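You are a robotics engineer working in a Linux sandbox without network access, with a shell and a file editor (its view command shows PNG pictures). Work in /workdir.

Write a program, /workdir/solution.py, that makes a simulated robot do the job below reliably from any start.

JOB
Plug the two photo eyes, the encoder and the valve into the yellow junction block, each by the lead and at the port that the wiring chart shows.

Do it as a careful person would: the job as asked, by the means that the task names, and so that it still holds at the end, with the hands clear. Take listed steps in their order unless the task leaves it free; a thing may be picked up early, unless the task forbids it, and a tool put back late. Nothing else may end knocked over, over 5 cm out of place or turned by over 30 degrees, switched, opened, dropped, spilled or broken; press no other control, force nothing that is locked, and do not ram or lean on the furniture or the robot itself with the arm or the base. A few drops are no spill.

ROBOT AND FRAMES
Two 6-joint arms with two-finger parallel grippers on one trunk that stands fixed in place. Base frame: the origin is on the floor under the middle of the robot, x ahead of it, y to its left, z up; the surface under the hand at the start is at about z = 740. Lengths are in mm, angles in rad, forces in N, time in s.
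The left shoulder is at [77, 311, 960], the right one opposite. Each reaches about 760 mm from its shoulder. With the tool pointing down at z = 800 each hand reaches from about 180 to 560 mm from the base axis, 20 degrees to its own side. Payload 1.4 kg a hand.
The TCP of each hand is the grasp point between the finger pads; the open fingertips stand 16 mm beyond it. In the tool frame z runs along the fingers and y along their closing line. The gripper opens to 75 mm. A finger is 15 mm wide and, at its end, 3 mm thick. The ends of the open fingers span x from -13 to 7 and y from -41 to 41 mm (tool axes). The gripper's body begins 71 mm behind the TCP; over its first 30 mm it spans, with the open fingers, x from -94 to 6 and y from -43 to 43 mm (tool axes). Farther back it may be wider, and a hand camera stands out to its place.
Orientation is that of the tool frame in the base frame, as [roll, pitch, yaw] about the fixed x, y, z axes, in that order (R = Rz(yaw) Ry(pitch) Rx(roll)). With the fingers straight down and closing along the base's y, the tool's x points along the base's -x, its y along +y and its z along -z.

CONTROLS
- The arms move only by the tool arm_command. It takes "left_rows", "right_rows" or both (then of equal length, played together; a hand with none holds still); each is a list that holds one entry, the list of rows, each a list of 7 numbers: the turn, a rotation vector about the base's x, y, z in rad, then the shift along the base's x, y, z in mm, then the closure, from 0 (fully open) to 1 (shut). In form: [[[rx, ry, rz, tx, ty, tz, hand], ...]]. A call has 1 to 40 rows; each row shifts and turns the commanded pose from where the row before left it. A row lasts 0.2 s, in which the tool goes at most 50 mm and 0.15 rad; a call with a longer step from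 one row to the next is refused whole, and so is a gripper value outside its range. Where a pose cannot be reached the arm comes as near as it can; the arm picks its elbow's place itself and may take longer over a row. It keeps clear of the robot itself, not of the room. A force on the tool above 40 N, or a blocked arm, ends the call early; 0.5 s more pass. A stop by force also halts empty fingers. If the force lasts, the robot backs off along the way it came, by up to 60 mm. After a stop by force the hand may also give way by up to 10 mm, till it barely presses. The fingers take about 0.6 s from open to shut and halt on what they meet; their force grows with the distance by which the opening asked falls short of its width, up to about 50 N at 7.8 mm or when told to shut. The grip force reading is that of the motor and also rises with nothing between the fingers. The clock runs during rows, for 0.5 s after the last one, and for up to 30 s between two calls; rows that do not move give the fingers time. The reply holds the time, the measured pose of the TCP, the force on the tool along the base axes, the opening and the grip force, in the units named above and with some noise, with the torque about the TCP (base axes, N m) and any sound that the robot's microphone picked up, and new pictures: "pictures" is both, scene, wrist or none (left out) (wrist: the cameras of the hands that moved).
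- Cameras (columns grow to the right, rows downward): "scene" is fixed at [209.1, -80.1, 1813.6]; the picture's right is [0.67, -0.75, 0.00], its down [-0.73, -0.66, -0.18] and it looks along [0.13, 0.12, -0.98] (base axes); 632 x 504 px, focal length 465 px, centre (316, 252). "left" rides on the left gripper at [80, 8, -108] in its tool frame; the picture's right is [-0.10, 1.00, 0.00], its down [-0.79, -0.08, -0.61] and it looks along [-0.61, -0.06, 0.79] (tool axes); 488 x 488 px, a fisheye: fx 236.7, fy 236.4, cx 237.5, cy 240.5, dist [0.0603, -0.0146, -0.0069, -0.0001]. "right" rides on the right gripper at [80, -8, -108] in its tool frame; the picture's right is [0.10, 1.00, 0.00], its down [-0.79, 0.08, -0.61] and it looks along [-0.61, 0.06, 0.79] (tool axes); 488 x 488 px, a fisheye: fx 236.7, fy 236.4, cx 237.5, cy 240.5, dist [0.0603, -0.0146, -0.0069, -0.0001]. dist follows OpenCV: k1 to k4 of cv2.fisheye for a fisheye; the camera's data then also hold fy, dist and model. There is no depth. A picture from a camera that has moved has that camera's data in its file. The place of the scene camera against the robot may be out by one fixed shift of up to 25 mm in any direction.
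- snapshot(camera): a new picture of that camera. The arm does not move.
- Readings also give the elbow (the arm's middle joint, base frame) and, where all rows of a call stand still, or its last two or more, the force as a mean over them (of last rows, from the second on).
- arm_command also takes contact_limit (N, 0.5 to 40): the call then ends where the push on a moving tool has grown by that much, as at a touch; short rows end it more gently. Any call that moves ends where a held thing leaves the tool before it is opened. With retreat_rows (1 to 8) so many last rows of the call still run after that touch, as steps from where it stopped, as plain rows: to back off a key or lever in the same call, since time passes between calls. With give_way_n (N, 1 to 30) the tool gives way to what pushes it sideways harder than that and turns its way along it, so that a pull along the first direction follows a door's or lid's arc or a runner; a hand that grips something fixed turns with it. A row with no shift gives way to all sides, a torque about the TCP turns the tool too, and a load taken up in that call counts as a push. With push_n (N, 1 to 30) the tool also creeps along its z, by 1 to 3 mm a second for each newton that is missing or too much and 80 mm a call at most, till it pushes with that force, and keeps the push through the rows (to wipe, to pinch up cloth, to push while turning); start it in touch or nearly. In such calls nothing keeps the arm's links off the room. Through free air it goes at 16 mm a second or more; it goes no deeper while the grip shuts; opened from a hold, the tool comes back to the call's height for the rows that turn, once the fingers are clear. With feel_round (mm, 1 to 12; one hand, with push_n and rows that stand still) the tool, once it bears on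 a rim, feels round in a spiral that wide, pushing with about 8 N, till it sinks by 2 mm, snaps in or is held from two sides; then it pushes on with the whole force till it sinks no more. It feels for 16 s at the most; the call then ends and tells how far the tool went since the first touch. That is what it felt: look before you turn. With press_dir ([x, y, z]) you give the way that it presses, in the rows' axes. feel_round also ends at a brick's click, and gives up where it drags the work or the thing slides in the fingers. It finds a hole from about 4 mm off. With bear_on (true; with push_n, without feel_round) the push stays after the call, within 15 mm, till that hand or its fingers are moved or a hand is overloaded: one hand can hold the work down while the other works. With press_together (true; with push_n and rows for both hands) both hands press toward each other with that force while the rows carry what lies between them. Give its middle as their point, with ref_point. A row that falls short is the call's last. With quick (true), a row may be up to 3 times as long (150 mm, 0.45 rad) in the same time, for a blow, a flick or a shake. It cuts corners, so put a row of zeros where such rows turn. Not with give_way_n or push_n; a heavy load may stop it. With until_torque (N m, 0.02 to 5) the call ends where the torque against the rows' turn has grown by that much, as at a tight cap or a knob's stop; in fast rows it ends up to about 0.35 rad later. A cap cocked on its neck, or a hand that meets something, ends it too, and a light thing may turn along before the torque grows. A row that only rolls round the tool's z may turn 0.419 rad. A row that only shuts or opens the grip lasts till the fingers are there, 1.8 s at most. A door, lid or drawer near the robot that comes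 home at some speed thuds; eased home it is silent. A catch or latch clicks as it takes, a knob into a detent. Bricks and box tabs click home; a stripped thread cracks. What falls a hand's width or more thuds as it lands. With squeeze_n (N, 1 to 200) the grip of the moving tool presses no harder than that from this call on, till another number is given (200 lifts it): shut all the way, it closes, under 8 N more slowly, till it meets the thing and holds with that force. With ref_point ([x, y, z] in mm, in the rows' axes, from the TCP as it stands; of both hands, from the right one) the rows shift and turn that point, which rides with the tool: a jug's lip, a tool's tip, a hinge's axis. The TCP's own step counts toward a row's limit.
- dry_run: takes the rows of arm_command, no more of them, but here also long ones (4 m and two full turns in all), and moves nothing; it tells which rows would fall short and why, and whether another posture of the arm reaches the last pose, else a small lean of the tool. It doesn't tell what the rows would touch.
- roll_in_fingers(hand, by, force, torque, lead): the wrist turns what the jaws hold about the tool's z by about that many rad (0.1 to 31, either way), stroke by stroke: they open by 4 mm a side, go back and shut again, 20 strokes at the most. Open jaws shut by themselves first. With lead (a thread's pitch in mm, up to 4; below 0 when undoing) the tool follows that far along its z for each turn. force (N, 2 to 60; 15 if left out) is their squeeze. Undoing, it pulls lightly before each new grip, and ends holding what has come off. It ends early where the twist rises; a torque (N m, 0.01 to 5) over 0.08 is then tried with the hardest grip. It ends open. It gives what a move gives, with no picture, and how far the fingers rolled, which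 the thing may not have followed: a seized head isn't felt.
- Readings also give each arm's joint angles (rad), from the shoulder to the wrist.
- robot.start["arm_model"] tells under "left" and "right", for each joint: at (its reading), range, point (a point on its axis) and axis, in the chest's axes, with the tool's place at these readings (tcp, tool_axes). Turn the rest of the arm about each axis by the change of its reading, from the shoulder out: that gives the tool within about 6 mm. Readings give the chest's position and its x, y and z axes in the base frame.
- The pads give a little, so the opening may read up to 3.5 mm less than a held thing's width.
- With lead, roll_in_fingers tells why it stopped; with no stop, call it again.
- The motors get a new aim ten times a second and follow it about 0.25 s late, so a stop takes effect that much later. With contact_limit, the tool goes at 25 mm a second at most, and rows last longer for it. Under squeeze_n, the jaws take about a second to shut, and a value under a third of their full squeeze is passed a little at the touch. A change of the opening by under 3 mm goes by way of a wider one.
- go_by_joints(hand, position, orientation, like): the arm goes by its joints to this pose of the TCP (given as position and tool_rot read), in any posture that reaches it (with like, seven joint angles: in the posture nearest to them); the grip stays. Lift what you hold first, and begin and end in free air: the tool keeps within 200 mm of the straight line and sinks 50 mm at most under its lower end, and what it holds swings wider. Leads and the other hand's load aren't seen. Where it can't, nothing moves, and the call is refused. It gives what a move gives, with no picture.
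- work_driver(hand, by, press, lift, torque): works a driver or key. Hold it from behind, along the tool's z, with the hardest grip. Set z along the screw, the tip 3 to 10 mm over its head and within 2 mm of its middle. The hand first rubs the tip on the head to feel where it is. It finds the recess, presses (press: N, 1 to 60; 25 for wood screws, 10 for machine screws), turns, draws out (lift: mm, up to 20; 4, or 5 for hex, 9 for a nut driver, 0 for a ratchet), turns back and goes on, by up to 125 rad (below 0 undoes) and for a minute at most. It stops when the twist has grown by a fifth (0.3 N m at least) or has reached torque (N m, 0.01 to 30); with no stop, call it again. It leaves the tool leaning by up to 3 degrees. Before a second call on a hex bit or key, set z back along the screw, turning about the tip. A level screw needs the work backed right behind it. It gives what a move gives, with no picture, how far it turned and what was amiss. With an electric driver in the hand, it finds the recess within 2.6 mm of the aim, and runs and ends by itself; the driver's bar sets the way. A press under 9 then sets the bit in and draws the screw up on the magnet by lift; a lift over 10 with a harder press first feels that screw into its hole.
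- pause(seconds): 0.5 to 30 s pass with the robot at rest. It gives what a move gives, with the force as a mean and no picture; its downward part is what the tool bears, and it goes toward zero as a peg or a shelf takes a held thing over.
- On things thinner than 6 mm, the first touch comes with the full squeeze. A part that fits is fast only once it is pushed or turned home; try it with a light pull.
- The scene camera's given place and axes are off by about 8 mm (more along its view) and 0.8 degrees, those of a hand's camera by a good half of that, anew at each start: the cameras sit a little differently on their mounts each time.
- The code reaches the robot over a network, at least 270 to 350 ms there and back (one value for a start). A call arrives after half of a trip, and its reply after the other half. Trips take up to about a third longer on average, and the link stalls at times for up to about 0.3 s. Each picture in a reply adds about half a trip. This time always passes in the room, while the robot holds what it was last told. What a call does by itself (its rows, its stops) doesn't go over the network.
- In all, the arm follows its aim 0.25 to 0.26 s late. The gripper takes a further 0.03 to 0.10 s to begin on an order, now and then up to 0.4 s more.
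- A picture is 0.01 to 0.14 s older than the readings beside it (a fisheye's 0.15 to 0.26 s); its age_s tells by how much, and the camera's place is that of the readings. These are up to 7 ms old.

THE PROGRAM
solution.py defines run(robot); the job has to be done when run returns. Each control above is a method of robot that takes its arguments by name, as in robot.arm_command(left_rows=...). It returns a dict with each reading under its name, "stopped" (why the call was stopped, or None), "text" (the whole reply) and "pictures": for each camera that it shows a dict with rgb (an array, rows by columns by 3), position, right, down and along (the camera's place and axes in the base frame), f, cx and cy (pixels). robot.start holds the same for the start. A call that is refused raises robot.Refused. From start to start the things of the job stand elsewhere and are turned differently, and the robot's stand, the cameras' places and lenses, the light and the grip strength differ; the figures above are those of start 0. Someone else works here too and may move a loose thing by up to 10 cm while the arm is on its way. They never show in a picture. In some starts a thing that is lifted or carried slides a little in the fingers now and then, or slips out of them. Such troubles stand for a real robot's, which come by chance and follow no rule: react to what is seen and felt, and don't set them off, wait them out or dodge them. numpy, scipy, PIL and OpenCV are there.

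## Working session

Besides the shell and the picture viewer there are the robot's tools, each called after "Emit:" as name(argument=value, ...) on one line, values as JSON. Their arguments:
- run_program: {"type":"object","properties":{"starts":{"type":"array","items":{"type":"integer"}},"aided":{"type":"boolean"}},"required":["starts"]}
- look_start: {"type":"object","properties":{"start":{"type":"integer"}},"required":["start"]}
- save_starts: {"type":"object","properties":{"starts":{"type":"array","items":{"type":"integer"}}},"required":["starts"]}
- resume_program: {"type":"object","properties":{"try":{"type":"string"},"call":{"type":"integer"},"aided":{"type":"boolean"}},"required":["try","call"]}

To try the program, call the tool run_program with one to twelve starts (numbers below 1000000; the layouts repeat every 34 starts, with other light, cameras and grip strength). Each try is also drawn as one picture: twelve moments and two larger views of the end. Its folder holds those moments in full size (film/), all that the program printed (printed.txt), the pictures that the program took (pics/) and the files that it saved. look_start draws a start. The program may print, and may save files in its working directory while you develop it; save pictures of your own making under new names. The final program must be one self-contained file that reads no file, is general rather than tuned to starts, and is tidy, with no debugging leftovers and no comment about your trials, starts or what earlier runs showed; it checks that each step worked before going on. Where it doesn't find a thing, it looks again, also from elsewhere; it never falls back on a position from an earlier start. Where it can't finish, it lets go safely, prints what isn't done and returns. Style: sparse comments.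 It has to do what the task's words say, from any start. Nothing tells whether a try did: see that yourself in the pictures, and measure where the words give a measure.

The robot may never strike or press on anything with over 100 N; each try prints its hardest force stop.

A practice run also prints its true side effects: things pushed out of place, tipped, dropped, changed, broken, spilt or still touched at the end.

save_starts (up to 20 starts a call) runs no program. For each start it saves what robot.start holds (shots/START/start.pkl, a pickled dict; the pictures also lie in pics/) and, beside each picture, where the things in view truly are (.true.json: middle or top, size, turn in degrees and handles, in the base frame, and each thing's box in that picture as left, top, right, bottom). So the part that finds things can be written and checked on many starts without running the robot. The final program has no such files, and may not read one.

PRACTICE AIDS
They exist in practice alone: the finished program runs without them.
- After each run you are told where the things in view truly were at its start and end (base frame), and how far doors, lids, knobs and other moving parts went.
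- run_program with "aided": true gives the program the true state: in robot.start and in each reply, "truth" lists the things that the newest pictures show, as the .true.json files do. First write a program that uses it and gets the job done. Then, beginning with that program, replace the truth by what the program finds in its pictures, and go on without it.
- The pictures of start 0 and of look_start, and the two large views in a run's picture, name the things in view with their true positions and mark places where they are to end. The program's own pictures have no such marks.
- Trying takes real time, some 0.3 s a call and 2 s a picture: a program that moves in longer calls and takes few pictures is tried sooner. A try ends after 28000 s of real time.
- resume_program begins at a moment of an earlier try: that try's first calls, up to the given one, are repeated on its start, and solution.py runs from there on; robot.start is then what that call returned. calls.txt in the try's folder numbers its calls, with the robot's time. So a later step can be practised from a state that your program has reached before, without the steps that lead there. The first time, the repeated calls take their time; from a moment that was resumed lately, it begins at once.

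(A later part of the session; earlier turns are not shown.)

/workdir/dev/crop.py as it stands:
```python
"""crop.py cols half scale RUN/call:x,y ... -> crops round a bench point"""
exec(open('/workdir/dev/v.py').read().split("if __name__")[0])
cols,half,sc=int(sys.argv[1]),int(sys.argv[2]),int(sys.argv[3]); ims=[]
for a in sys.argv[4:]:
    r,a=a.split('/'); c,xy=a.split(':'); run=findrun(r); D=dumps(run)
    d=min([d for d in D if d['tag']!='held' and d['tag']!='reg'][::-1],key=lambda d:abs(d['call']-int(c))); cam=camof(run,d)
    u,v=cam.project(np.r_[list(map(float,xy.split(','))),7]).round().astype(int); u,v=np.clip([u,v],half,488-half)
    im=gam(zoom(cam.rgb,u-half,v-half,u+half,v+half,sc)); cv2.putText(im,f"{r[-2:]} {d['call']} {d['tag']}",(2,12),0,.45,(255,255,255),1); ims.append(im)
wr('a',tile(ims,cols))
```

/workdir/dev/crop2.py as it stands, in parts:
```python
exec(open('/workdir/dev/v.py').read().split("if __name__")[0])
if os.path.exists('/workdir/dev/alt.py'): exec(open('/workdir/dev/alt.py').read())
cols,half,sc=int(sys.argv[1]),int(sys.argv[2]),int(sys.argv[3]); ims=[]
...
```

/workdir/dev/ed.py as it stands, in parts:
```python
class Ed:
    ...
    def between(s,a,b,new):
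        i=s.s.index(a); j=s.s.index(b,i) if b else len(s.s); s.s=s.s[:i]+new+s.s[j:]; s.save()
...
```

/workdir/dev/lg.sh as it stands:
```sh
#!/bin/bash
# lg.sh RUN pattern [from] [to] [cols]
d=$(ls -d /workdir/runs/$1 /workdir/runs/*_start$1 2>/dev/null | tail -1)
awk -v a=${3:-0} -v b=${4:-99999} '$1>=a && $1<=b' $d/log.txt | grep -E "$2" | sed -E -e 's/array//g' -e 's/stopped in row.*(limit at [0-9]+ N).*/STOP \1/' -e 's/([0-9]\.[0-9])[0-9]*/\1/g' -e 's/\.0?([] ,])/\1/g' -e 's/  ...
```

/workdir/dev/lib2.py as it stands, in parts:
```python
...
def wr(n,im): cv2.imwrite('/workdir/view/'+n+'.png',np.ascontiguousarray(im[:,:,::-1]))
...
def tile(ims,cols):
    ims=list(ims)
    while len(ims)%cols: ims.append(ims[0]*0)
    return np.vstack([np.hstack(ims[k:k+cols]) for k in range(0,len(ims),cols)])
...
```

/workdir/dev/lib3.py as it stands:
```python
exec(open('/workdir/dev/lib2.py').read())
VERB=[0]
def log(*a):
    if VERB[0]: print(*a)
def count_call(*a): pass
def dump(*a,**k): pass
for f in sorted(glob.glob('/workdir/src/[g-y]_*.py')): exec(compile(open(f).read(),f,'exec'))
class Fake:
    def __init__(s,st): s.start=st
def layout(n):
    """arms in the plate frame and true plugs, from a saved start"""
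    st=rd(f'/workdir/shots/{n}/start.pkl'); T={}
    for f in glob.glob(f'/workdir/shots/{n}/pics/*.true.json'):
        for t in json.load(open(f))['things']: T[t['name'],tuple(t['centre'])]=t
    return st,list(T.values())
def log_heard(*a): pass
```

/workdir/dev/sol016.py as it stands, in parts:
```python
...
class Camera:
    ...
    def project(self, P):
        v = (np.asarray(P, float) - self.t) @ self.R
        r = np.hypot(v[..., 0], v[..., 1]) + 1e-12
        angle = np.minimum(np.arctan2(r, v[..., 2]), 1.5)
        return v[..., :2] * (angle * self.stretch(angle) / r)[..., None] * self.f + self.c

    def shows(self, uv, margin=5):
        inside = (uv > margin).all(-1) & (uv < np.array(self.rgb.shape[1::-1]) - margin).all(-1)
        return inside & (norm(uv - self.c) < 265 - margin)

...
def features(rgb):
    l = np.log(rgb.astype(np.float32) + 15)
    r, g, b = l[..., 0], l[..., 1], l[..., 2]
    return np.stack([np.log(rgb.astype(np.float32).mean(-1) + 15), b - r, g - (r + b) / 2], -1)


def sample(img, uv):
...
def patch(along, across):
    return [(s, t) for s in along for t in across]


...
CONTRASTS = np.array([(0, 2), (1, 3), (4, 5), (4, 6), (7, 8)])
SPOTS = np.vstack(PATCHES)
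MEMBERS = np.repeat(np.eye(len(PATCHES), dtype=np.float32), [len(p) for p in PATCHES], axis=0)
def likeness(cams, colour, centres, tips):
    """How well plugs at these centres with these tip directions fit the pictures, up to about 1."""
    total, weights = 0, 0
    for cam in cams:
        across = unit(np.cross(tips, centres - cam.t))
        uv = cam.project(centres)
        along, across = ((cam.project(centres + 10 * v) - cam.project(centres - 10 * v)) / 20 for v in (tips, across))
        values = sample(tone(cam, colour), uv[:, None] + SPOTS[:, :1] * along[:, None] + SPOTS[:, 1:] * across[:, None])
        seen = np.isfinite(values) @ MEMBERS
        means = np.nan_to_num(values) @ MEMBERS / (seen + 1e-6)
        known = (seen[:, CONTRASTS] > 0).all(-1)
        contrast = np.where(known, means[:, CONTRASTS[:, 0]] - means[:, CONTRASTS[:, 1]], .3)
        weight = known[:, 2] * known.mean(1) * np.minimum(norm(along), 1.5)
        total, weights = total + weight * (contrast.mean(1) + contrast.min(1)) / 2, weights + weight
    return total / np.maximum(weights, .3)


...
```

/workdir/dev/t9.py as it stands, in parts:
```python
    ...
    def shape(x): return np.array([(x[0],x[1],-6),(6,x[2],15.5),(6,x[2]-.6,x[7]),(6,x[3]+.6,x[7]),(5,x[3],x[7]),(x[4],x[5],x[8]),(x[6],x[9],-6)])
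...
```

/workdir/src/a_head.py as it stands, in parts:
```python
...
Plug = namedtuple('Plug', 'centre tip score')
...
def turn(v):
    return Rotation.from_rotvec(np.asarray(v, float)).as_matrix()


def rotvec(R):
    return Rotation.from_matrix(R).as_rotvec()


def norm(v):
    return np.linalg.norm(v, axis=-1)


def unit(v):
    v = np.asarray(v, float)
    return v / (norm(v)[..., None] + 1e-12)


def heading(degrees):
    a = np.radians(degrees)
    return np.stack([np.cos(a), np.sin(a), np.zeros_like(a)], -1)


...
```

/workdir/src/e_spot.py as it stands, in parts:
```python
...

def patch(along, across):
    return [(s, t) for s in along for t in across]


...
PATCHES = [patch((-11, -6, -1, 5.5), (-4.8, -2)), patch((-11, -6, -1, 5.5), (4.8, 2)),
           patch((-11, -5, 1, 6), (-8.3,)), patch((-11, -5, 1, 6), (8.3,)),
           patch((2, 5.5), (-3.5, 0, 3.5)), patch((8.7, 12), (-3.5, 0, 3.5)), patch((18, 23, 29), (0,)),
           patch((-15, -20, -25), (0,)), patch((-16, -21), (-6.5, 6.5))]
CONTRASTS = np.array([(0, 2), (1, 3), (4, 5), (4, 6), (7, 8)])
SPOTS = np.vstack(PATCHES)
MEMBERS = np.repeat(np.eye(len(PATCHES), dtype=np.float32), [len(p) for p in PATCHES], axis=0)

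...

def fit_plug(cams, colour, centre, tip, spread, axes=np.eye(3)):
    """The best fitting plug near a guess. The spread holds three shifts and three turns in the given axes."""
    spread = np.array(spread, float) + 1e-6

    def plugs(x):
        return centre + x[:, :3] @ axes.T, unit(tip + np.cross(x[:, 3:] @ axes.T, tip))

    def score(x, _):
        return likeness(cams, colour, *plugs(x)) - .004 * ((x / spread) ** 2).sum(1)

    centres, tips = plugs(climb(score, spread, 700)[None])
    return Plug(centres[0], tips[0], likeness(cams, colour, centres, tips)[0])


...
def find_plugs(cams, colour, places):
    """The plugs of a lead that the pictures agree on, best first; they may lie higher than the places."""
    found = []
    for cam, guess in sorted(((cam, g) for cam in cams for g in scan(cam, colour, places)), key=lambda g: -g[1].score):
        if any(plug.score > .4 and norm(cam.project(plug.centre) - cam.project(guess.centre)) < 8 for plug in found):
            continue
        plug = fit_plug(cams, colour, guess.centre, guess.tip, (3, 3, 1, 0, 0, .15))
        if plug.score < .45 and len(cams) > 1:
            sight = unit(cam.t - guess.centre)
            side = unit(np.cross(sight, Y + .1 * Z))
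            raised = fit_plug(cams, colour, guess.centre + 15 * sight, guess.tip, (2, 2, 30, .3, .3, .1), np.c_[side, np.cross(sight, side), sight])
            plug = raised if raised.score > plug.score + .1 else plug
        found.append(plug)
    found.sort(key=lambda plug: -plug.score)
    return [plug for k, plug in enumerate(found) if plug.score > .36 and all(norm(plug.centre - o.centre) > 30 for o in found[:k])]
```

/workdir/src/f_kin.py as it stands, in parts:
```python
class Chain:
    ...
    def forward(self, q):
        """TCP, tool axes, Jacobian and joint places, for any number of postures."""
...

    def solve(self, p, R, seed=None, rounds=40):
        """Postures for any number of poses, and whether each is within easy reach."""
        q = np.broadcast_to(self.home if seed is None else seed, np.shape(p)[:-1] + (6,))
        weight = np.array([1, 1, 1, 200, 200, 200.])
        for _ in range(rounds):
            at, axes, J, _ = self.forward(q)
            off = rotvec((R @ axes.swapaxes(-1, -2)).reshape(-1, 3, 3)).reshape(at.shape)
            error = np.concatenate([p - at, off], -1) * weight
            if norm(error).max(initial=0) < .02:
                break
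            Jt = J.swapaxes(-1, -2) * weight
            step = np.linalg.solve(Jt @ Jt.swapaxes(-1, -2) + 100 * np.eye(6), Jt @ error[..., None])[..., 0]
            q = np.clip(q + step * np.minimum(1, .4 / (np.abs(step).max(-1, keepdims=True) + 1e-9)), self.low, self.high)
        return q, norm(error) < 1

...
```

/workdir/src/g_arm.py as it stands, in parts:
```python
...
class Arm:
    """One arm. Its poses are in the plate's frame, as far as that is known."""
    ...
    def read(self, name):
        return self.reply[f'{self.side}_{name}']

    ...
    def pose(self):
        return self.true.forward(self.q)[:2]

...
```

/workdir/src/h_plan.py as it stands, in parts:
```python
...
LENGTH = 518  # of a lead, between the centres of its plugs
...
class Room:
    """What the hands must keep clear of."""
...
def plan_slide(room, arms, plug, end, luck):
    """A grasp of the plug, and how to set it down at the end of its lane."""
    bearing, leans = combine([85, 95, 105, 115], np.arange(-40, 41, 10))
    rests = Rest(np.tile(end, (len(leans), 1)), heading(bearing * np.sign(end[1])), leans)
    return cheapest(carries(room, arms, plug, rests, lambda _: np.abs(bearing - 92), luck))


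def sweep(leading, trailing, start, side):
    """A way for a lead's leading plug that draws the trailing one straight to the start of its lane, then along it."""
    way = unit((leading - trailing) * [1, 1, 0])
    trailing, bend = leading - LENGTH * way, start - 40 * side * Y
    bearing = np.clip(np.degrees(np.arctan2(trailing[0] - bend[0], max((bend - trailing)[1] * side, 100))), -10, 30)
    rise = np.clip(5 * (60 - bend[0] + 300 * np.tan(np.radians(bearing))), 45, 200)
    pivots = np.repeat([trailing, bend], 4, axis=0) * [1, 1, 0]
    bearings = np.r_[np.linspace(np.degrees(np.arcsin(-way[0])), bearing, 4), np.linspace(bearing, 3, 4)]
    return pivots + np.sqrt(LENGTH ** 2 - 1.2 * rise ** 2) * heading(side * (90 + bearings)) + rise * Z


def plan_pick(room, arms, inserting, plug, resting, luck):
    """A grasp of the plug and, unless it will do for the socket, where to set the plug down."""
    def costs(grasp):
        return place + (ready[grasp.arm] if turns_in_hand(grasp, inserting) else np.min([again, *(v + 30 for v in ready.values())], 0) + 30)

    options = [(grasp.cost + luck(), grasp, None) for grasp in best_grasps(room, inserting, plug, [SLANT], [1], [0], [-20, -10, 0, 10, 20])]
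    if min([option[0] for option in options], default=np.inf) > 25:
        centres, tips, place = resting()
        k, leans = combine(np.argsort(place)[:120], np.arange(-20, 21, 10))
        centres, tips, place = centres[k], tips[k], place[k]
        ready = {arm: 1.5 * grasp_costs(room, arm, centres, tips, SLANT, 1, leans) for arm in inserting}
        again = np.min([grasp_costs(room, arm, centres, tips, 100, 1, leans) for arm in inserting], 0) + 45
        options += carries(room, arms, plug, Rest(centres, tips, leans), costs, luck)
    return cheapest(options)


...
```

```bash
cd /workdir && export OMP_NUM_THREADS=1; cat > dev/alt.py <<'E'
def tone(cam, colour):
    """How much each pixel looks like the given lead or like steel, from 0 to 1; NaN where it is hidden."""
    if colour not in cam.tones:
        light, blue, green = np.moveaxis(features(cv2.GaussianBlur(cam.image, (0, 0), .6)), -1, 0)
        pixels = np.stack(np.meshgrid(*map(np.arange, light.shape[::-1])), -1)
        shown = cam.shows(pixels) & (cam.hidden == 0)
        bench = shown & (blue >= np.percentile(blue[shown], 70))
        blue, green = blue - np.median(blue[bench]) + .42, green - np.median(green[bench]) + .03
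        warm = np.clip(-blue / .4 - .5, 0, 1)
        plain = np.clip(2 - np.abs(green) / .1, 0, 1) * (1 - warm)
        grey = np.clip((.38 - blue) / .2, 0, 1)
        if colour == 'black':
            around = cv2.blur(cv2.morphologyEx(cv2.medianBlur(light, 5), cv2.MORPH_CLOSE, np.ones((33, 33))), (21, 21))
            dark = np.minimum(around, np.median(light[bench]) + .25) - light
            value = plain * np.clip(dark / .5 - .3, 0, 1) * np.clip(grey + np.maximum(dark / .4 - 1.4, 0), 0, 1)
        else:
            value = {'steel': plain * grey, 'green': np.clip(green / .45, 0, 1) * (1 - warm), 'purple': np.clip(-green / .42, 0, 1) * (1 - warm),
                     'orange': np.clip((.2 - blue) / 1.2, 0, 1) * np.clip(1.5 - np.abs(green + .1) / .2, 0, 1)}[colour]
        cam.tones[colour] = np.where(shown, value, np.nan).astype(np.float32)
    return cam.tones[colour]

NUT = np.array(patch((11, 13.5), (-3, 0, 3)))

def likeness(cams, colour, centres, tips):
    """How well plugs at these centres with these tip directions fit the pictures, up to about 1."""
    total, weights = 0, 0
    for cam in cams:
        across = unit(np.cross(tips, centres - cam.t))
        uv = cam.project(centres)
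        along, across = ((cam.project(centres + 10 * v) - cam.project(centres - 10 * v)) / 20 for v in (tips, across))
        values, steel = (sample(tone(cam, name), uv[:, None] + spots[:, :1] * along[:, None] + spots[:, 1:] * across[:, None]) for name, spots in ((colour, SPOTS), ('steel', NUT)))
        seen = np.isfinite(values) @ MEMBERS
        means = np.nan_to_num(values) @ MEMBERS / (seen + 1e-6)
        known = (seen[:, CONTRASTS] > 0).all(-1)
        contrast = np.where(known, means[:, CONTRASTS[:, 0]] - means[:, CONTRASTS[:, 1]], .3)
        weight = known[:, 2] * known.mean(1) * np.minimum(norm(along), 1.5)
        nut = np.minimum(.55 + np.nan_to_num(steel, nan=.5).mean(1), 1)
        total, weights = total + weight * nut * (contrast.mean(1) + contrast.min(1)) / 2, weights + weight
    return total / np.maximum(weights, .3)
E
python3 dev/ev.py black 5 alt.py & python3 dev/ev.py purple 5 alt.py; wait
```

```text
purple view true n 48 [0.22 0.64 0.71 0.73 0.78] false n 136 [0.   0.4  0.45 0.48 0.56]
purple hover true n 17 [0.57 0.73 0.9  0.91 0.93] false n 43 [0.   0.4  0.46 0.48 0.57]
time 50
miss 4 023_start27/52:226,163 023_start27/121:188,-355 023_start27/170:80,-550 023_start38/30:246,200
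bad 34 024_start63/343:47,-102 021_start0/595:146,56 021_start0/382:68,-197 024_start63/241:44,-184 024_start63/446:85,-61 024_start27/372:-18,-271 024_start63/495:-12,-184 024_start38/512:62,-309 024_start27/164:7,-221 024_start17/524:66,-180 024_start27/197:20,-214 024_start27/439:54,-250
black view true n 91 [0.54 0.56 0.69 0.81 0.85] false n 136 [0.45 0.47 0.49 0.5  0.62]
black hover true n 17 [0.42 0.57 0.69 0.76 0.85] false n 43 [0.46 0.51 0.54 0.62 0.66]
time 58
miss 4 021_start0/79:178,-224 023_start38/86:76,-141 024_start27/137:107,83 024_start62/463:79,91
bad 117 024_start17/573:36,-168 024_start27/242:66,-94 024_start27/229:22,-133 021_start63/74:21,-141 024_start27/210:26,171 024_start27/137:104,98 024_start0/217:114,-95 023_start17/28:-1,216 024_start0/57:51,-280 022_start0/21:193,232 024_start27/487:67,-93 021_start63/361:-3,314
```

```bash
cd /workdir && export OMP_NUM_THREADS=1; python3 - <<'E'
s=open('/workdir/dev/crop.py').read()
s=s.replace("if d['tag']!='held' and d['tag']!='reg'","if d['tag'] in ('view','hover','near')").replace("; u,v=np.clip([u,v],half,488-half)","; u0,v0=u,v; u,v=np.clip([u,v],half,488-half)").replace("; cv2.putText","; cv2.circle(im,(int((u0-u+half)*sc),int((v0-v+half)*sc)),2,(255,0,0),-1); cv2.putText")
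open('/workdir/dev/crop.py','w').write(s)
E
python3 dev/crop.py 6 33 3 024_start17/573:36,-168 024_start27/242:66,-94 024_start27/229:22,-133 021_start63/74:21,-141 024_start27/210:26,171 024_start27/137:104,98 024_start0/217:114,-95 023_start17/28:-1,216 024_start0/57:51,-280 022_start0/21:193,232 024_start27/487:67,-93 021_start63/361:-3,314 024_start63/343:47,-102 021_start0/595:146,56 021_start0/382:68,-197 024_start63/241:44,-184 024_start63/446:85,-61 024_start27/372:-18,-271 024_start63/495:-12,-184 024_start38/512:62,-309 024_start27/164:7,-221 024_start17/524:66,-180 024_start27/197:20,-214 024_start27/439:54,-250
```

```text
(no output)
```

View /workdir/view/a.png

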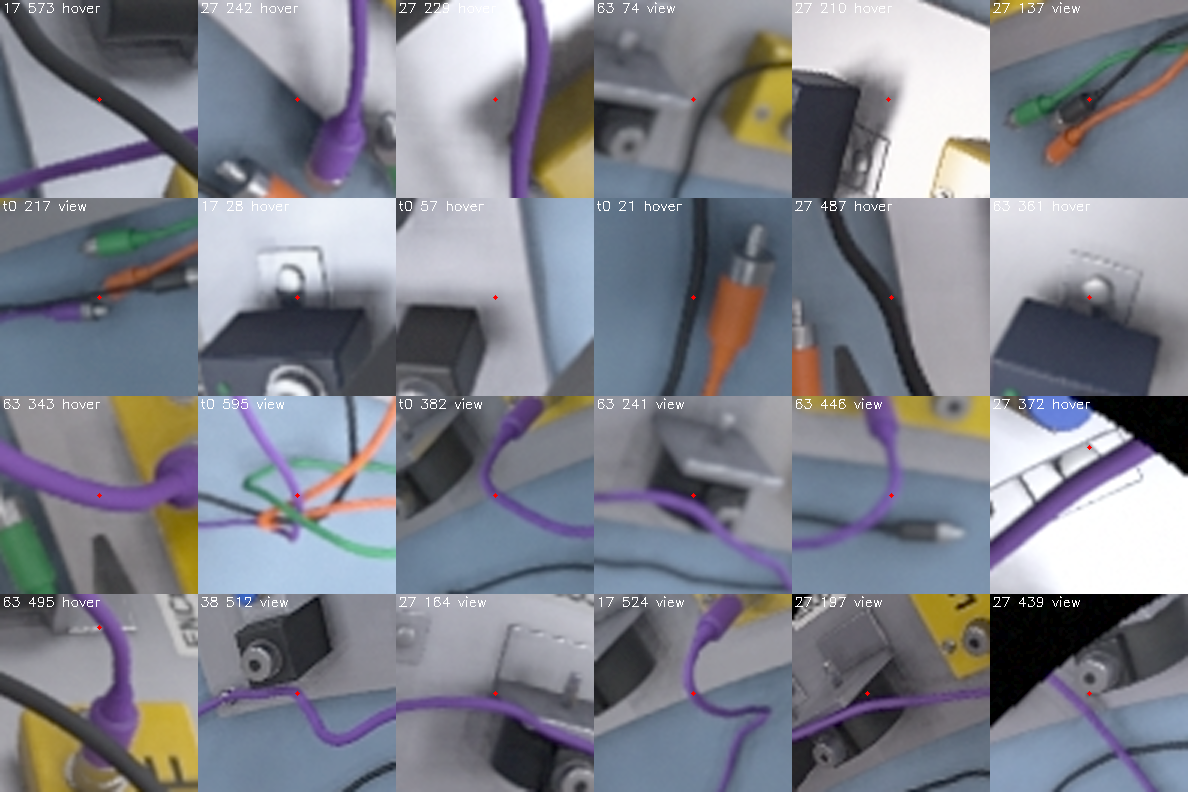

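```bash
cd /workdir && export OMP_NUM_THREADS=1; mkdir -p dev/old/src024 && cp src/* dev/old/src024/; cat dev/ed.py; python3 - <<'E'
exec(open('/workdir/dev/ed.py').read())
alt=open('/workdir/dev/alt.py').read()
tone=alt[:alt.index('NUT =')].rstrip()+'\n\n\n'
like=alt[alt.index('def likeness'):].rstrip()+'\n\n\n'
s=open('/workdir/src/e_spot.py').read()
s=tone+s[s.index('def patch'):]
s=s[:s.index('def likeness')]+like+s[s.index('def fit_plug'):]
s=s.replace("SPOTS = np.vstack(PATCHES)\n","SPOTS, NUT = np.vstack(PATCHES), np.array(patch((11, 13.5), (-3, 0, 3)))\n")
s=s.replace("""        found.append(plug)
    found.sort""","""        found.append(plug._replace(score=plug.score - .1 * (abs(plug.centre[0]) < 50)))
    found.sort""")
open('/workdir/src/e_spot.py','w').write(s)
E
mv dev/alt.py dev/old/alt1.py; (python3 dev/ev.py green 7; python3 dev/ev.py black 7) & python3 dev/ev.py orange 7; wait
```

```text
class Ed:
    def __init__(s,name): s.p='/workdir/src/'+name+'.py'; s.s=open(s.p).read()
    def rep(s,a,b,n=1):
        assert s.s.count(a)>=1 and (n==0 or s.s.count(a)==n), (s.s.count(a),a)
        s.s=s.s.replace(a,b); s.save()
    def between(s,a,b,new):
        i=s.s.index(a); j=s.s.index(b,i) if b else len(s.s); s.s=s.s[:i]+new+s.s[j:]; s.save()
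    def save(s): open(s.p,'w').write(s.s)
orange view true n 65 [0.52 0.62 0.66 0.69 0.72] false n 98 [0.   0.   0.37 0.45 0.6 ]
orange hover true n 11 [0.8  0.84 0.86 0.88 0.92] false n 30 [0.   0.28 0.4  0.42 0.43]
time 44
miss 2 024_start38/566:105,419 024_start63/596:135,375
bad 9 024_start38/713:160,79 021_start63/160:161,-127 021_start0/726:95,95 021_start0/683:96,95 021_start63/430:81,346 021_start0/506:158,-100 024_start63/495:128,150 024_start38/30:168,-45 024_start27/847:146,325
green view true n 61 [0.58 0.62 0.65 0.69 0.71] false n 98 [0.   0.   0.41 0.44 0.62]
green hover true n 8 [0.74 0.75 0.77 0.82 0.83] false n 30 [0.   0.28 0.41 0.42 0.42]
time 46
miss 0 
bad 10 024_start27/758:68,15 024_start27/497:131,102 021_start0/506:139,-45 024_start62/665:169,37 024_start38/510:81,157 024_start0/403:66,157 024_start0/677:66,168 024_start63/495:108,159 024_start63/276:73,186 024_start0/618:73,201
black view true n 66 [0.54 0.58 0.68 0.8  0.85] false n 98 [0.   0.38 0.43 0.5  0.8 ]
black hover true n 8 [0.69 0.7  0.76 0.83 0.9 ] false n 30 [0.4  0.46 0.49 0.54 0.69]
time 52
miss 3 022_start0/18:190,304 023_start38/112:76,-141 024_start62/665:100,58
bad 23 021_start63/430:57,-82 024_start27/238:68,-91 024_start0/288:114,-96 024_start17/573:36,-168 024_start17/85:107,24 021_start63/160:73,-160 021_start63/74:21,-141 021_start0/193:45,-327 024_start27/28:27,310 024_start0/206:110,-87 023_start62/75:373,58 021_start0/506:50,-81
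```

```bash
cd /workdir && export OMP_NUM_THREADS=1; cat > dev/t32.py <<'E'
exec(open('/workdir/dev/lib3.py').read())
ims=[]
for n in (12,23,4,0):
    st,T=layout(n); p=st['pictures']['scene']; print(n,p['position'],[(t['name'],t['centre']) for t in T if 'chart' in t['name'] or t['name']=='purple plug'][:3])
    ims.append(cv2.resize(p['rgb'][0:330,200:632],None,fx=1.5,fy=1.5,interpolation=cv2.INTER_CUBIC))
wr('a',tile(ims,2))
E
python3 dev/t32.py; grep -h "heard" runs/02[14]*/log.txt | sed -E 's/^[0-9]+ [0-9]+ +//; s/[0-9.]+/N/g' | grep -v push | cut -c1-60 | sort | uniq -c; for s in 63 17 38; do dev/lg.sh 024_start$s 'seated' | tail -12 | cut -c1-60 | paste - - -; done
```

```text
12 [ 112.2  463.3 1634.9] [('purple plug', [566.0, 200.0, 746.0]), ('purple plug', [633.0, -311.0, 746.0])]
23 [ 211.5 -564.2 1609.9] [('purple plug', [778.0, 281.0, 746.0]), ('purple plug', [668.0, -222.0, 747.0])]
4 [ -83.8 -609.8 1937.6] [('purple plug', [736.0, 100.0, 747.0]), ('purple plug', [749.0, -420.0, 747.0])]
0 [ 209.1  -80.1 1813.6] [('purple plug', [695.0, 353.0, 747.0]), ('purple plug', [662.0, -165.0, 747.0])]
     56 !! heard: snap
      1 !! heard: thud
     56 tail: heard: snap
      1 tail: heard: thud
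592 seated encoder [0.1 -0.2 15.3] 0.7	636 seated far eye [0 0 15.2] 0.8	679 seated valve [0 0 15.1] 0.6
738 seated near eye [-0.1 -0.2 15.4] 0.8	741 seated far eye [0 0.1 15] 0.8	741 seated near eye [-0 -0.2 14.4] 0.7
744 seated A [0.1 -0.2 16.4] 0.8	744 seated C [0.1 0.1 16.1] 0.8	749 seated encoder [0 -0.1 15.6] 0.7
749 seated valve [0 -0 15.1] 0.6	752 seated F [0.1 0.2 16.2] 0.8	752 seated D [0.2 -0 15.7] 0.7
653 seated encoder [-0.1 -0.1 15.1] 0.7	696 seated far eye [0 0.3 14.9] 0.7	743 seated valve [0 -0 15.3] 0.8
785 seated near eye [-0 -0 15.2] 0.8	788 seated far eye [0 0.2 14.7] 0.7	788 seated near eye [-0.1 -0 14.3] 0.7
791 seated A [0 -0 17] 0.8	791 seated C [0.1 0 16.8] 0.8	796 seated encoder [-0 0 15.1] 0.7
796 seated valve [-0 -0.2 16.1] 0.6	799 seated F [0.1 0.2 16.5] 0.8	799 seated D [0.2 -0.2 15.7] 0.7
560 seated D [-0 -0.1 15.3] 0.8	605 seated C [-0.1 0.2 16.2] 0.8	650 seated encoder [0 -0.1 15.7] 0.7
692 seated far eye [0 -0 14.9] 0.8	826 seated near eye [-0 -0.3 15.2] 0.8	829 seated far eye [0 0.1 15.7] 0.7
829 seated near eye [-0 -0.2 14.2] 0.7	832 seated A [0.1 0 15.1] 0.8	832 seated C [0 0.1 16.9] 0.8
837 seated encoder [0.1 -0.7 16.3] 0.7	840 seated F [-0 -0.4 16.5] 0.8	840 seated D [-0 0.2 15.6] 0.7
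```

View /workdir/view/a.png

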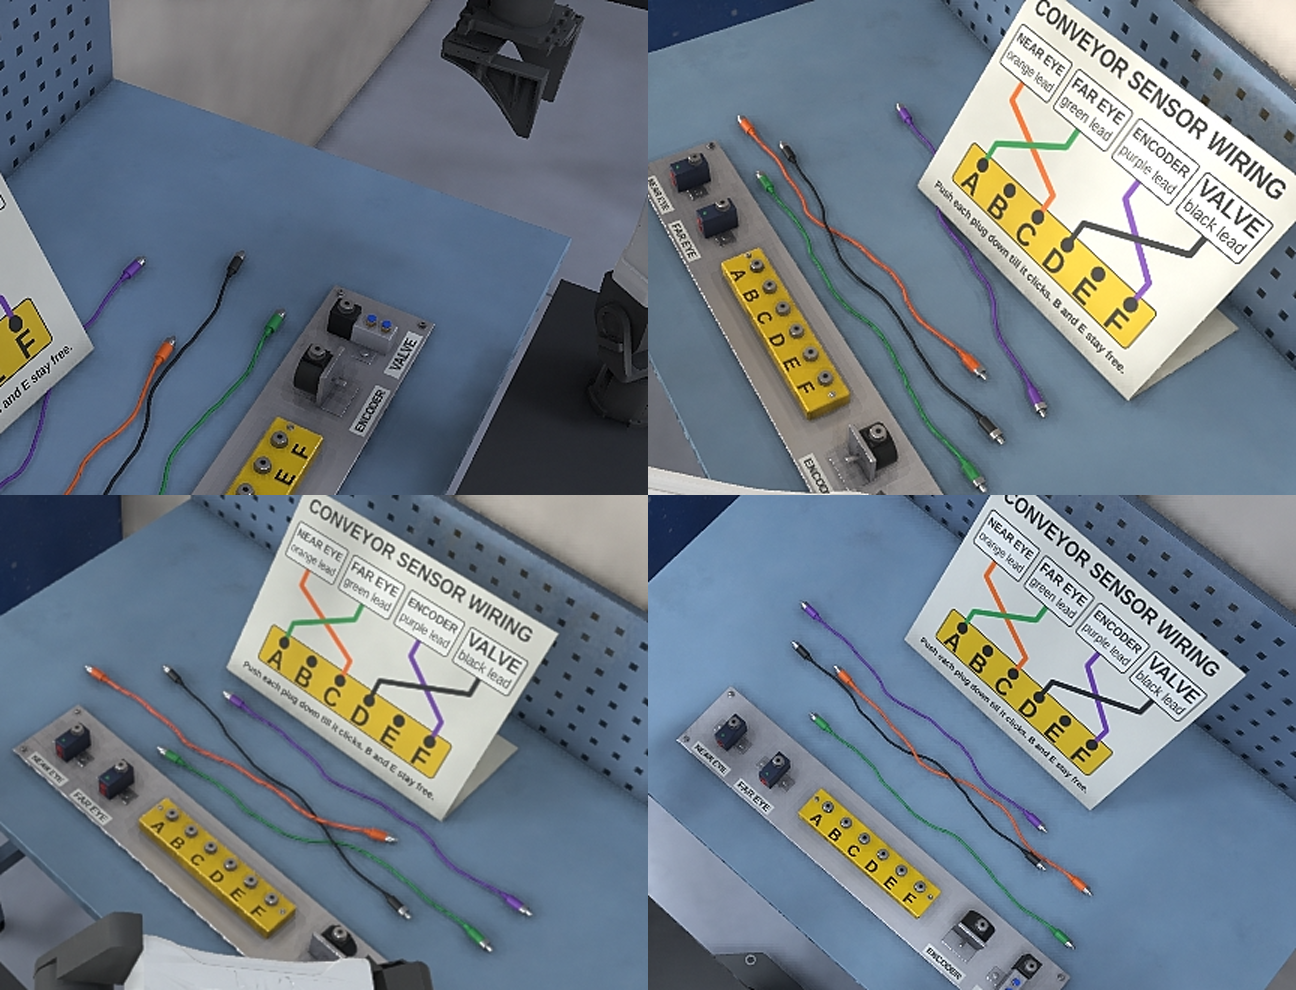

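```bash
cd /workdir && export OMP_NUM_THREADS=1; for a in "63 430 441" "63 492 503" "27 481 492" "0 113 133" "38 493 504" "38 115 132" "17 470 505" "63 318 333"; do set -- $a; echo == $1; dev/lg.sh 024_start$1 'plan|###|hover|near|down|shut|held|align|!!' $2 $3 130; done; grep -l "heard: thud" runs/02[14]*/log.txt
```

```text
== 63
430 plan 32.4 right [63 1 -10 0 0 32.4] None
433 hover [122.9 -33.1  7.3] [-0 1 0] 0.6 [118.3  -129.6 7.4] [-0.7 0.7  0] 0.4
435 near [120.3 -34.1 7.3] [-0 1 0] 0.6 [18.7 0.5 -34.1] [1 0.2 0.1]
437 near [120.2 -33.9 7.3] [-0 1 -0] 0.7 [7.7 -0.5 -12.4] [-0.7 -0.6 0.4]
439 near [119.7 -29.9 7.3] [-0 1 0] 0.4 [0.6 -7.1 -3.8] [2.6 -0.5 5.3]
441 ### the right arm stopped: stopped in row 18 right hand: the force on the tool changed by as much as was asked; the commanded 
== 63
492 plan 21.1 left [63 1 5 0 0 21.1] None
495 hover [112.9 37.8 7.2] [-0 -1  0] 0.8 [128 150.9 7] [-0.2 -0.9 -0] 0.4
497 near [109.7 39.2 7.2] [-0 -1 0] 0.8 [24.6 -3.2 -37.8] [0.2 -0.9 1]
499 near [114.2 40.3 7.2] [-0 -1 0] 0.8 [8.3 1.7 -11.2] [-3.5 0.5 1]
501 near [110.6 37.5 7.2] [-0.1 -0.9 0] 0.8 [-0.6 7.9 -0.7] [3.2 -0.9 5]
503 ### the left arm stopped: stopped in row 18 left hand: the force on the tool changed by as much as was asked; the commanded po
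== 27
481 plan 22.9 left [63 1 10 0 10 22.9] None
484 hover [102.7 -74.9 7.2] [-0.1 -0.9 0] 0.8 [107.9 30  7] [0 1  0] 0.3
484 plan 29.9 left [63 1 10 0 0 29.9] None
487 hover [102.1 -75.3 7.2] [-0.1 -0.9 -0] 0.8 [101.8  1.5 7.1] [-0.1 -1  -0] 0.4
489 near [108.6 -74.7 7.2] [-0.1 -0.9 0] 0.5 [17.1 10.5 -29.5] [4.5 -2.2 -0.8]
491 near [107.3 -77.2 7.2] [-0.2 -0.9 0] 0.9 [1.6 7.7 -5] [1.7 0.1 2.7]
492 ### the left arm stopped: stopped in row 13 left hand: the force on the tool changed by as much as was asked; the commanded po
== 0
113 plan 23.3 right [102 -1 20 0 0 24] [80 -558 -95 0]
116 hover [221 -162.8 7.9] [-0.1 -0.9 -0] 0.7
118 near [223.9 -163.5 7.9] [-0.2 -0.9 -0] 0.6 [7.6 -0.3 -41.5] [-3.9 -1.4 0.1]
120 near [224.4 -157.2 7.9] [-0.2 -0.9 0] 0 [-3 -19.5 -2.8] [-4.9 0.2 11.2]
120 ### lost sight of the purple plug
127 plan 26.7 right [102 -1 20 0 0 27.1] [80 -558 -95 0]
130 hover [221.2 -166  7.8] [-0.1 -0.9 0] 0.7
132 near [226.8 -163.4 7.8] [-0.1 -0.9 0] 0.6 [5.5 -3.9 -39.9] [-1.8 0.2 -1]
133 ### the right arm stopped: STOP limit at 40 N
== 38
493 hover [132.6 -550.8 7.3] [-0 -1  -0] 0.5 [124.9 -449.2 7.2] [0.8 -0.5 -0] 0.4
495 near [132.3 -550 7.3] [0 -1 0] 0.4 [24.2 0.2 -35.1] [-2.1 0.6 0.3]
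497 near [132.5 -549.5 7.3] [-0 -1 0] 0.5 [9.3 -3.2 -11.3] [-2.7 1.3 0.7]
499 near [131.5 -551.8 7.3] [-0 -1 0] 0.4 [2.6 -2.4 -9.6] [-2 1.4 1.9]
501 down [2.8 0.4 -5.5] 5.4 [-7.5 6.1 9.6]
503 ### the right arm stopped: STOP limit at 40 N
== 38
115 plan 59.1 right [115 -1 45 1 0 68] [80 -558 -95 20]
118 hover [257 -320.5 8] [-0.2 -0.9 0] 0.7
120 near [259.8 -327.6 8] [-0.2 -0.9 0] 0.5 [7.1 -2.4 -43.8] [-3.6 0.4 0.1]
122 near [259.3 -333.9 8] [-0.2 -0.9 -0] 0.4 [5.3 -1 -18.6] [-2.7 0.8 1]
124 near [270 -335 8] [-0 -1 -0] 0.3 [4.2 -1.4 -10.3] [-1.9 2 8.8]
126 down [1.3 6.4 0.6] 3.7 [0.5 1.7 7.9]
128 shut [1.8 -1.6 2.1] -3.1 [-0.3 0.2 -0.3] 0 [-1.6 2.3 8.5]
132 held [-17 0.2 23.7] [-0.9 0 0.4] 0.1 0.0
132 ### the purple plug has slipped
== 17
471 plan 6.7 right [63 1 0 0 10 6.7] None
475 hover [95.7 -68 7.3] [-0 1  0] 0.4
477 near [93.9 -67 7.3] [-0 1 -0] 0.3 [19.8 1 -34.9] [-0.4 -0.1 1.2]
479 near [93 -68 7.3] [-0 1 -0] 0.4 [8.8 1.3 -12] [-2 -0.8 1]
481 near [93.1 -71.2 7.3] [-0 1 -0] 0.3 [7.5 -0.8 -6.1] [2.4 1 0.9]
483 down [2.2 -1 0] 1 [-3.9 0.8 3.9]
485 shut [1.7 -1.3 0.9] -0 [0.1 0.6 0.2] 11.8 [0.4 -0.6 7.1]
489 held [-1.2 0.4 11.3] [0.8 0 0.4] 0.6 11.7
492 held [-0.2 0.6 11.9] [0.8 0 0.4] 0.5 11.7
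492 align [3.3 2.3 46.1] [0 0 -1] T [451 -18 852] 10
494 held [-0.8 0.3 11.7] [0.8 0 0.4] 0.5 11.7
494 align [1.5 -2.2 16.2] [-0 -0 -1] T [449 -21 820] 11
496 held [-1.4 0.4 12.2] [0.9 0 0.3] 0.6 11.7
496 align [-2.9 -0.5 8] [-0.1 -0 -0.9] T [448 -19 811] 11
498 held [-1.1 0.2 11.5] [0.9 0 0.3] 0.6 11.7
498 align [-1.9 1.3 3.3] [-0.1 -0 -0.9] T [450 -17 807] 11
500 held [-0.4 1 12.1] [0.8 0 0.4] 0.5 11.7
500 align [3.6 1.8 0.9] [-0 0 -1] T [451 -18 806] 11
502 held [-0.5 0.3 12] [0.8 0 0.4] 0.5 11.7
502 align [1.2 -2 1.7] [-0 -0 -1] T [449 -21 806] 11
504 held [-0.7 0.3 11.8] [0.8 0 0.4] 0.5 11.7
504 align [1.1 -1.1 3.5] [-0 -0 -1] T [449 -20 808] 11
505 ### the plug does not come to stand over its socket
== 63
318 plan 100.9 left [63 1 20 0 -20 100.9] None
321 hover [75.2 -92.5 7.5] [0 -1  -0] 0.9 [71.9 -27.2 6.8] [-0.1 -0.9 -0] 0.4
323 near [74.1 -92.5 7.5] [0 -1 0] 0.9 [21.8 0.3 -35.5] [-0.6 0.3 -0.3]
325 near [73.7 -91.7 7.5] [0 -1 0] 0.9 [6.9 -2.5 -10.9] [-4 1.1 1.1]
327 near [72.2 -93.5 7.5] [0 -1 -0] 0.9 [6.4 -2.5 -11.1] [1.7 -0.9 3.4]
329 down [5.1 -0.4 -7.5] 8.6 [0.4 6.4 15]
331 shut [7.3 -3.1 -5.4] 8.7 [-0.1 2 0.5] 0 [-2.3 3.3 8.1]
333 ### the fingers missed the green plug
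runs/024_start62/log.txt
```

```bash
cd /workdir && export OMP_NUM_THREADS=1; dev/lg.sh 024_start62 'thud' ; python3 - <<'E'
exec(open('/workdir/dev/ed.py').read())
e=Ed('f_kin')
e.between("    def solve(self","    ", "") if False else None
e.between("    def solve(self",None,'''    def solve(self, p, R, seed=None, rounds=40, weight=(1, 1, 1, 200, 200, 200), slack=0):
        """Postures for any number of poses, and whether each is within easy reach."""
        q = np.broadcast_to(self.home if seed is None else seed, np.shape(p)[:-1] + (6,))
        low, high = self.low - slack, self.high + slack
        for _ in range(rounds):
            at, axes, J, _ = self.forward(q)
            off = rotvec((R @ axes.swapaxes(-1, -2)).reshape(-1, 3, 3)).reshape(at.shape)
            error = np.concatenate([p - at, off], -1) * weight
            if norm(error).max(initial=0) < .02:
                break
            Jt = J.swapaxes(-1, -2) * weight
            pull = (Jt @ error[..., None])[..., 0]
            Jt = Jt * np.where(pull > 0, q < high, q > low)[..., None]
            step = np.linalg.solve(Jt @ Jt.swapaxes(-1, -2) + 100 * np.eye(6), Jt @ error[..., None])[..., 0]
            q = np.clip(q + step * np.minimum(1, .4 / (np.abs(step).max(-1, keepdims=True) + 1e-9)), low, high)
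        return q, norm(error) < 1

    def nearest(self, p, R, seed):
        """Postures that come as near to the poses as the joints allow. Height counts most, the tool's axes least."""
        return self.solve(p, R, self.solve(p, R, seed)[0], 30, (1, 1, 4, 90, 90, 90), .05)[0]


''')
e=Ed('h_plan')
e.between("def sweep(","def plan_pick",'''def sweep(leading, trailing, start, side):
    """A way for a lead's leading plug that lifts the cable off the bench, draws the trailing plug straight to the
    start of its lane, and lays the cable down along the lane."""
    way, bend = unit((leading - trailing) * [1, 1, 0]), start - 50 * side * Y
    pull = np.clip(np.degrees(np.arctan2(trailing[0] - bend[0], max((bend - trailing)[1] * side, 100))), -15, 45)
    pivots = np.repeat([leading - LENGTH * way, bend], [4, 6], axis=0) * [1, 1, 0]
    bearings = np.r_[np.linspace(np.degrees(np.arcsin(-way[0])), pull, 4), np.linspace(pull, 0, 3), np.zeros(3)]
    rises = np.radians([12, 25, 38, 52, 52, 52, 50, 38, 25, 12])[:, None]
    return pivots + (LENGTH - 15) * (np.cos(rises) * heading(side * (90 + bearings)) + np.sin(rises) * Z)


''')
E
cat > dev/t30.py <<'E'
exec(open('/workdir/dev/lib3.py').read())
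np.set_printoptions(precision=2,suppress=True,linewidth=200)
st,T=layout(0); room=Room()
for (px,py),side,lead,trail,start,end in (((490,0),1,(106,270),(103,-249),(100,38),(80,558)),((490,-100),-1,(259,-318),(245,202),(140,-38),(80,-558)),((490,-100),1,(127,390),(213,-118),(140,38),(125,558)),((340,-50),-1,(143,-238),(106,274),(100,-38),(125,-558))):
    arms=[Arm(Fake(st),s,np.array([px,py,740.])) for s in ('left','right')]
    lead,trail,start,end=(np.r_[v,7.] for v in (lead,trail,start,end)); plug=Plug(lead,unit(lead-trail),1)
    g,rest=plan_slide(room,arms,plug,end,lambda:0); arm=g.arm
    p0,R0,_=g.pose(plug); q0=arm.true.solve(p0+35*Z,R0)[0]
    p,R,_=g._replace(lean=rest.lean,skew=0).pose(rest)
    pts=np.array([p0+35*Z,*(sweep(lead,trail,start,side)+p-rest.centre),p+55*Z])
    total=np.r_[0,np.cumsum(norm(np.diff(pts,axis=0)))]; share=np.linspace(0,1,2+int(total[-1]/25))[1:]
    P=np.stack([np.interp(share*total[-1],total,v) for v in pts.T],-1); Rs=turn(share[:,None]*rotvec(R@R0.T))@R0
    t=time.time(); q=arm.true.nearest(P,Rs,q0); pp,RR,J,_=arm.true.forward(q)
    print(arm.side,g[1:],rest.lean,'len',total[-1].round(),'max dq',np.abs(np.diff(np.vstack([q0,q]),axis=0)).max(0),round(time.time()-t,2))
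    print(np.c_[P,pp-P,np.degrees(rotvec(RR@Rs.swapaxes(1,2)))][::6].round().astype(int).tolist())
E
python3 dev/t30.py
```

```text
197 tail: heard: thud
197 !! heard: thud
left (np.int64(88), np.int64(1), np.float64(-5.0), np.int64(0), np.int64(0), np.float64(5.8)) -10 len 1098.0 max dq [0.05 0.05 0.14 0.12 0.01 0.04] 0.07
[[105, 258, 75, 0, 0, 0, 0, 0, 0], [101, 207, 216, -7, 2, 2, -2, -9, -2], [99, 125, 340, -24, 11, 2, -7, -26, -7], [97, 114, 407, -29, 15, 5, -9, -35, -9], [95, 264, 407, -12, 3, -1, 1, -30, -7], [98, 377, 324, -6, 0, 0, 3, -17, -3], [98, 450, 194, -2, 0, 0, 1, -3, -1], [84, 534, 84, 0, 0, 0, 0, 0, 0]]
right (np.int64(115), np.int64(-1), np.float64(40.0), np.int64(1), np.int64(0), np.float64(67.07521563401895)) 20 len 1300.0 max dq [0.06 0.27 0.31 0.14 0.03 0.07] 0.1
[[253, -276, 74, 0, 0, 0, 0, 0, 0], [196, -229, 196, 0, 0, 0, 0, 0, 0], [126, -155, 305, 0, 0, 0, 0, 0, 0], [96, -46, 401, -5, -3, 0, 2, -13, 5], [26, -160, 407, -4, -1, -2, 0, -4, 2], [58, -254, 407, -2, 0, 0, -1, -6, 2], [139, -324, 349, -23, 4, 11, -3, -10, 2], [139, -409, 227, -6, 2, 4, -1, -2, 0], [121, -471, 103, 0, 0, 0, 0, 0, 0]]
left (np.int64(88), np.int64(-1), np.float64(-10.0), np.int64(0), np.int64(0), np.float64(10.8)) -20 len 1207.0 max dq [0.05 0.29 0.4  0.14 0.06 0.04] 0.09
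[[127, 374, 75, 0, 0, 0, 0, 0, 0], [82, 318, 200, 0, 0, 0, 0, 0, 0], [38, 235, 313, -6, 2, -2, -2, -5, 0], [32, 132, 407, -6, 6, 0, -9, -20, -9], [-20, 246, 407, -7, 2, -4, -4, -12, 0], [117, 299, 399, -22, 2, 0, -4, -20, 2], [137, 389, 302, -17, -1, 2, 0, -9, 2], [137, 455, 170, 0, 0, 0, 0, 0, 0], [122, 551, 73, 0, 0, 0, 0, 0, 0]]
right (np.int64(102), np.int64(-1), np.float64(0.0), np.int64(0), np.int64(0), np.float64(2.2)) 0 len 1134.0 max dq [0.07 0.11 0.16 0.09 0.01 0.06] 0.11
[[142, -220, 75, 0, 0, 0, 0, 0, 0], [126, -172, 214, 0, 0, 0, 0, 0, 0], [108, -93, 336, -7, -3, -5, 7, -18, 2], [98, -71, 407, -4, -2, -2, 13, -29, 2], [95, -218, 407, -6, -1, -6, 2, -27, 3], [101, -342, 356, -6, 2, -6, -4, -16, 2], [101, -427, 236, 0, 0, 0, 0, 0, 0], [106, -487, 107, 0, 0, 0, 0, 0, 0]]
```

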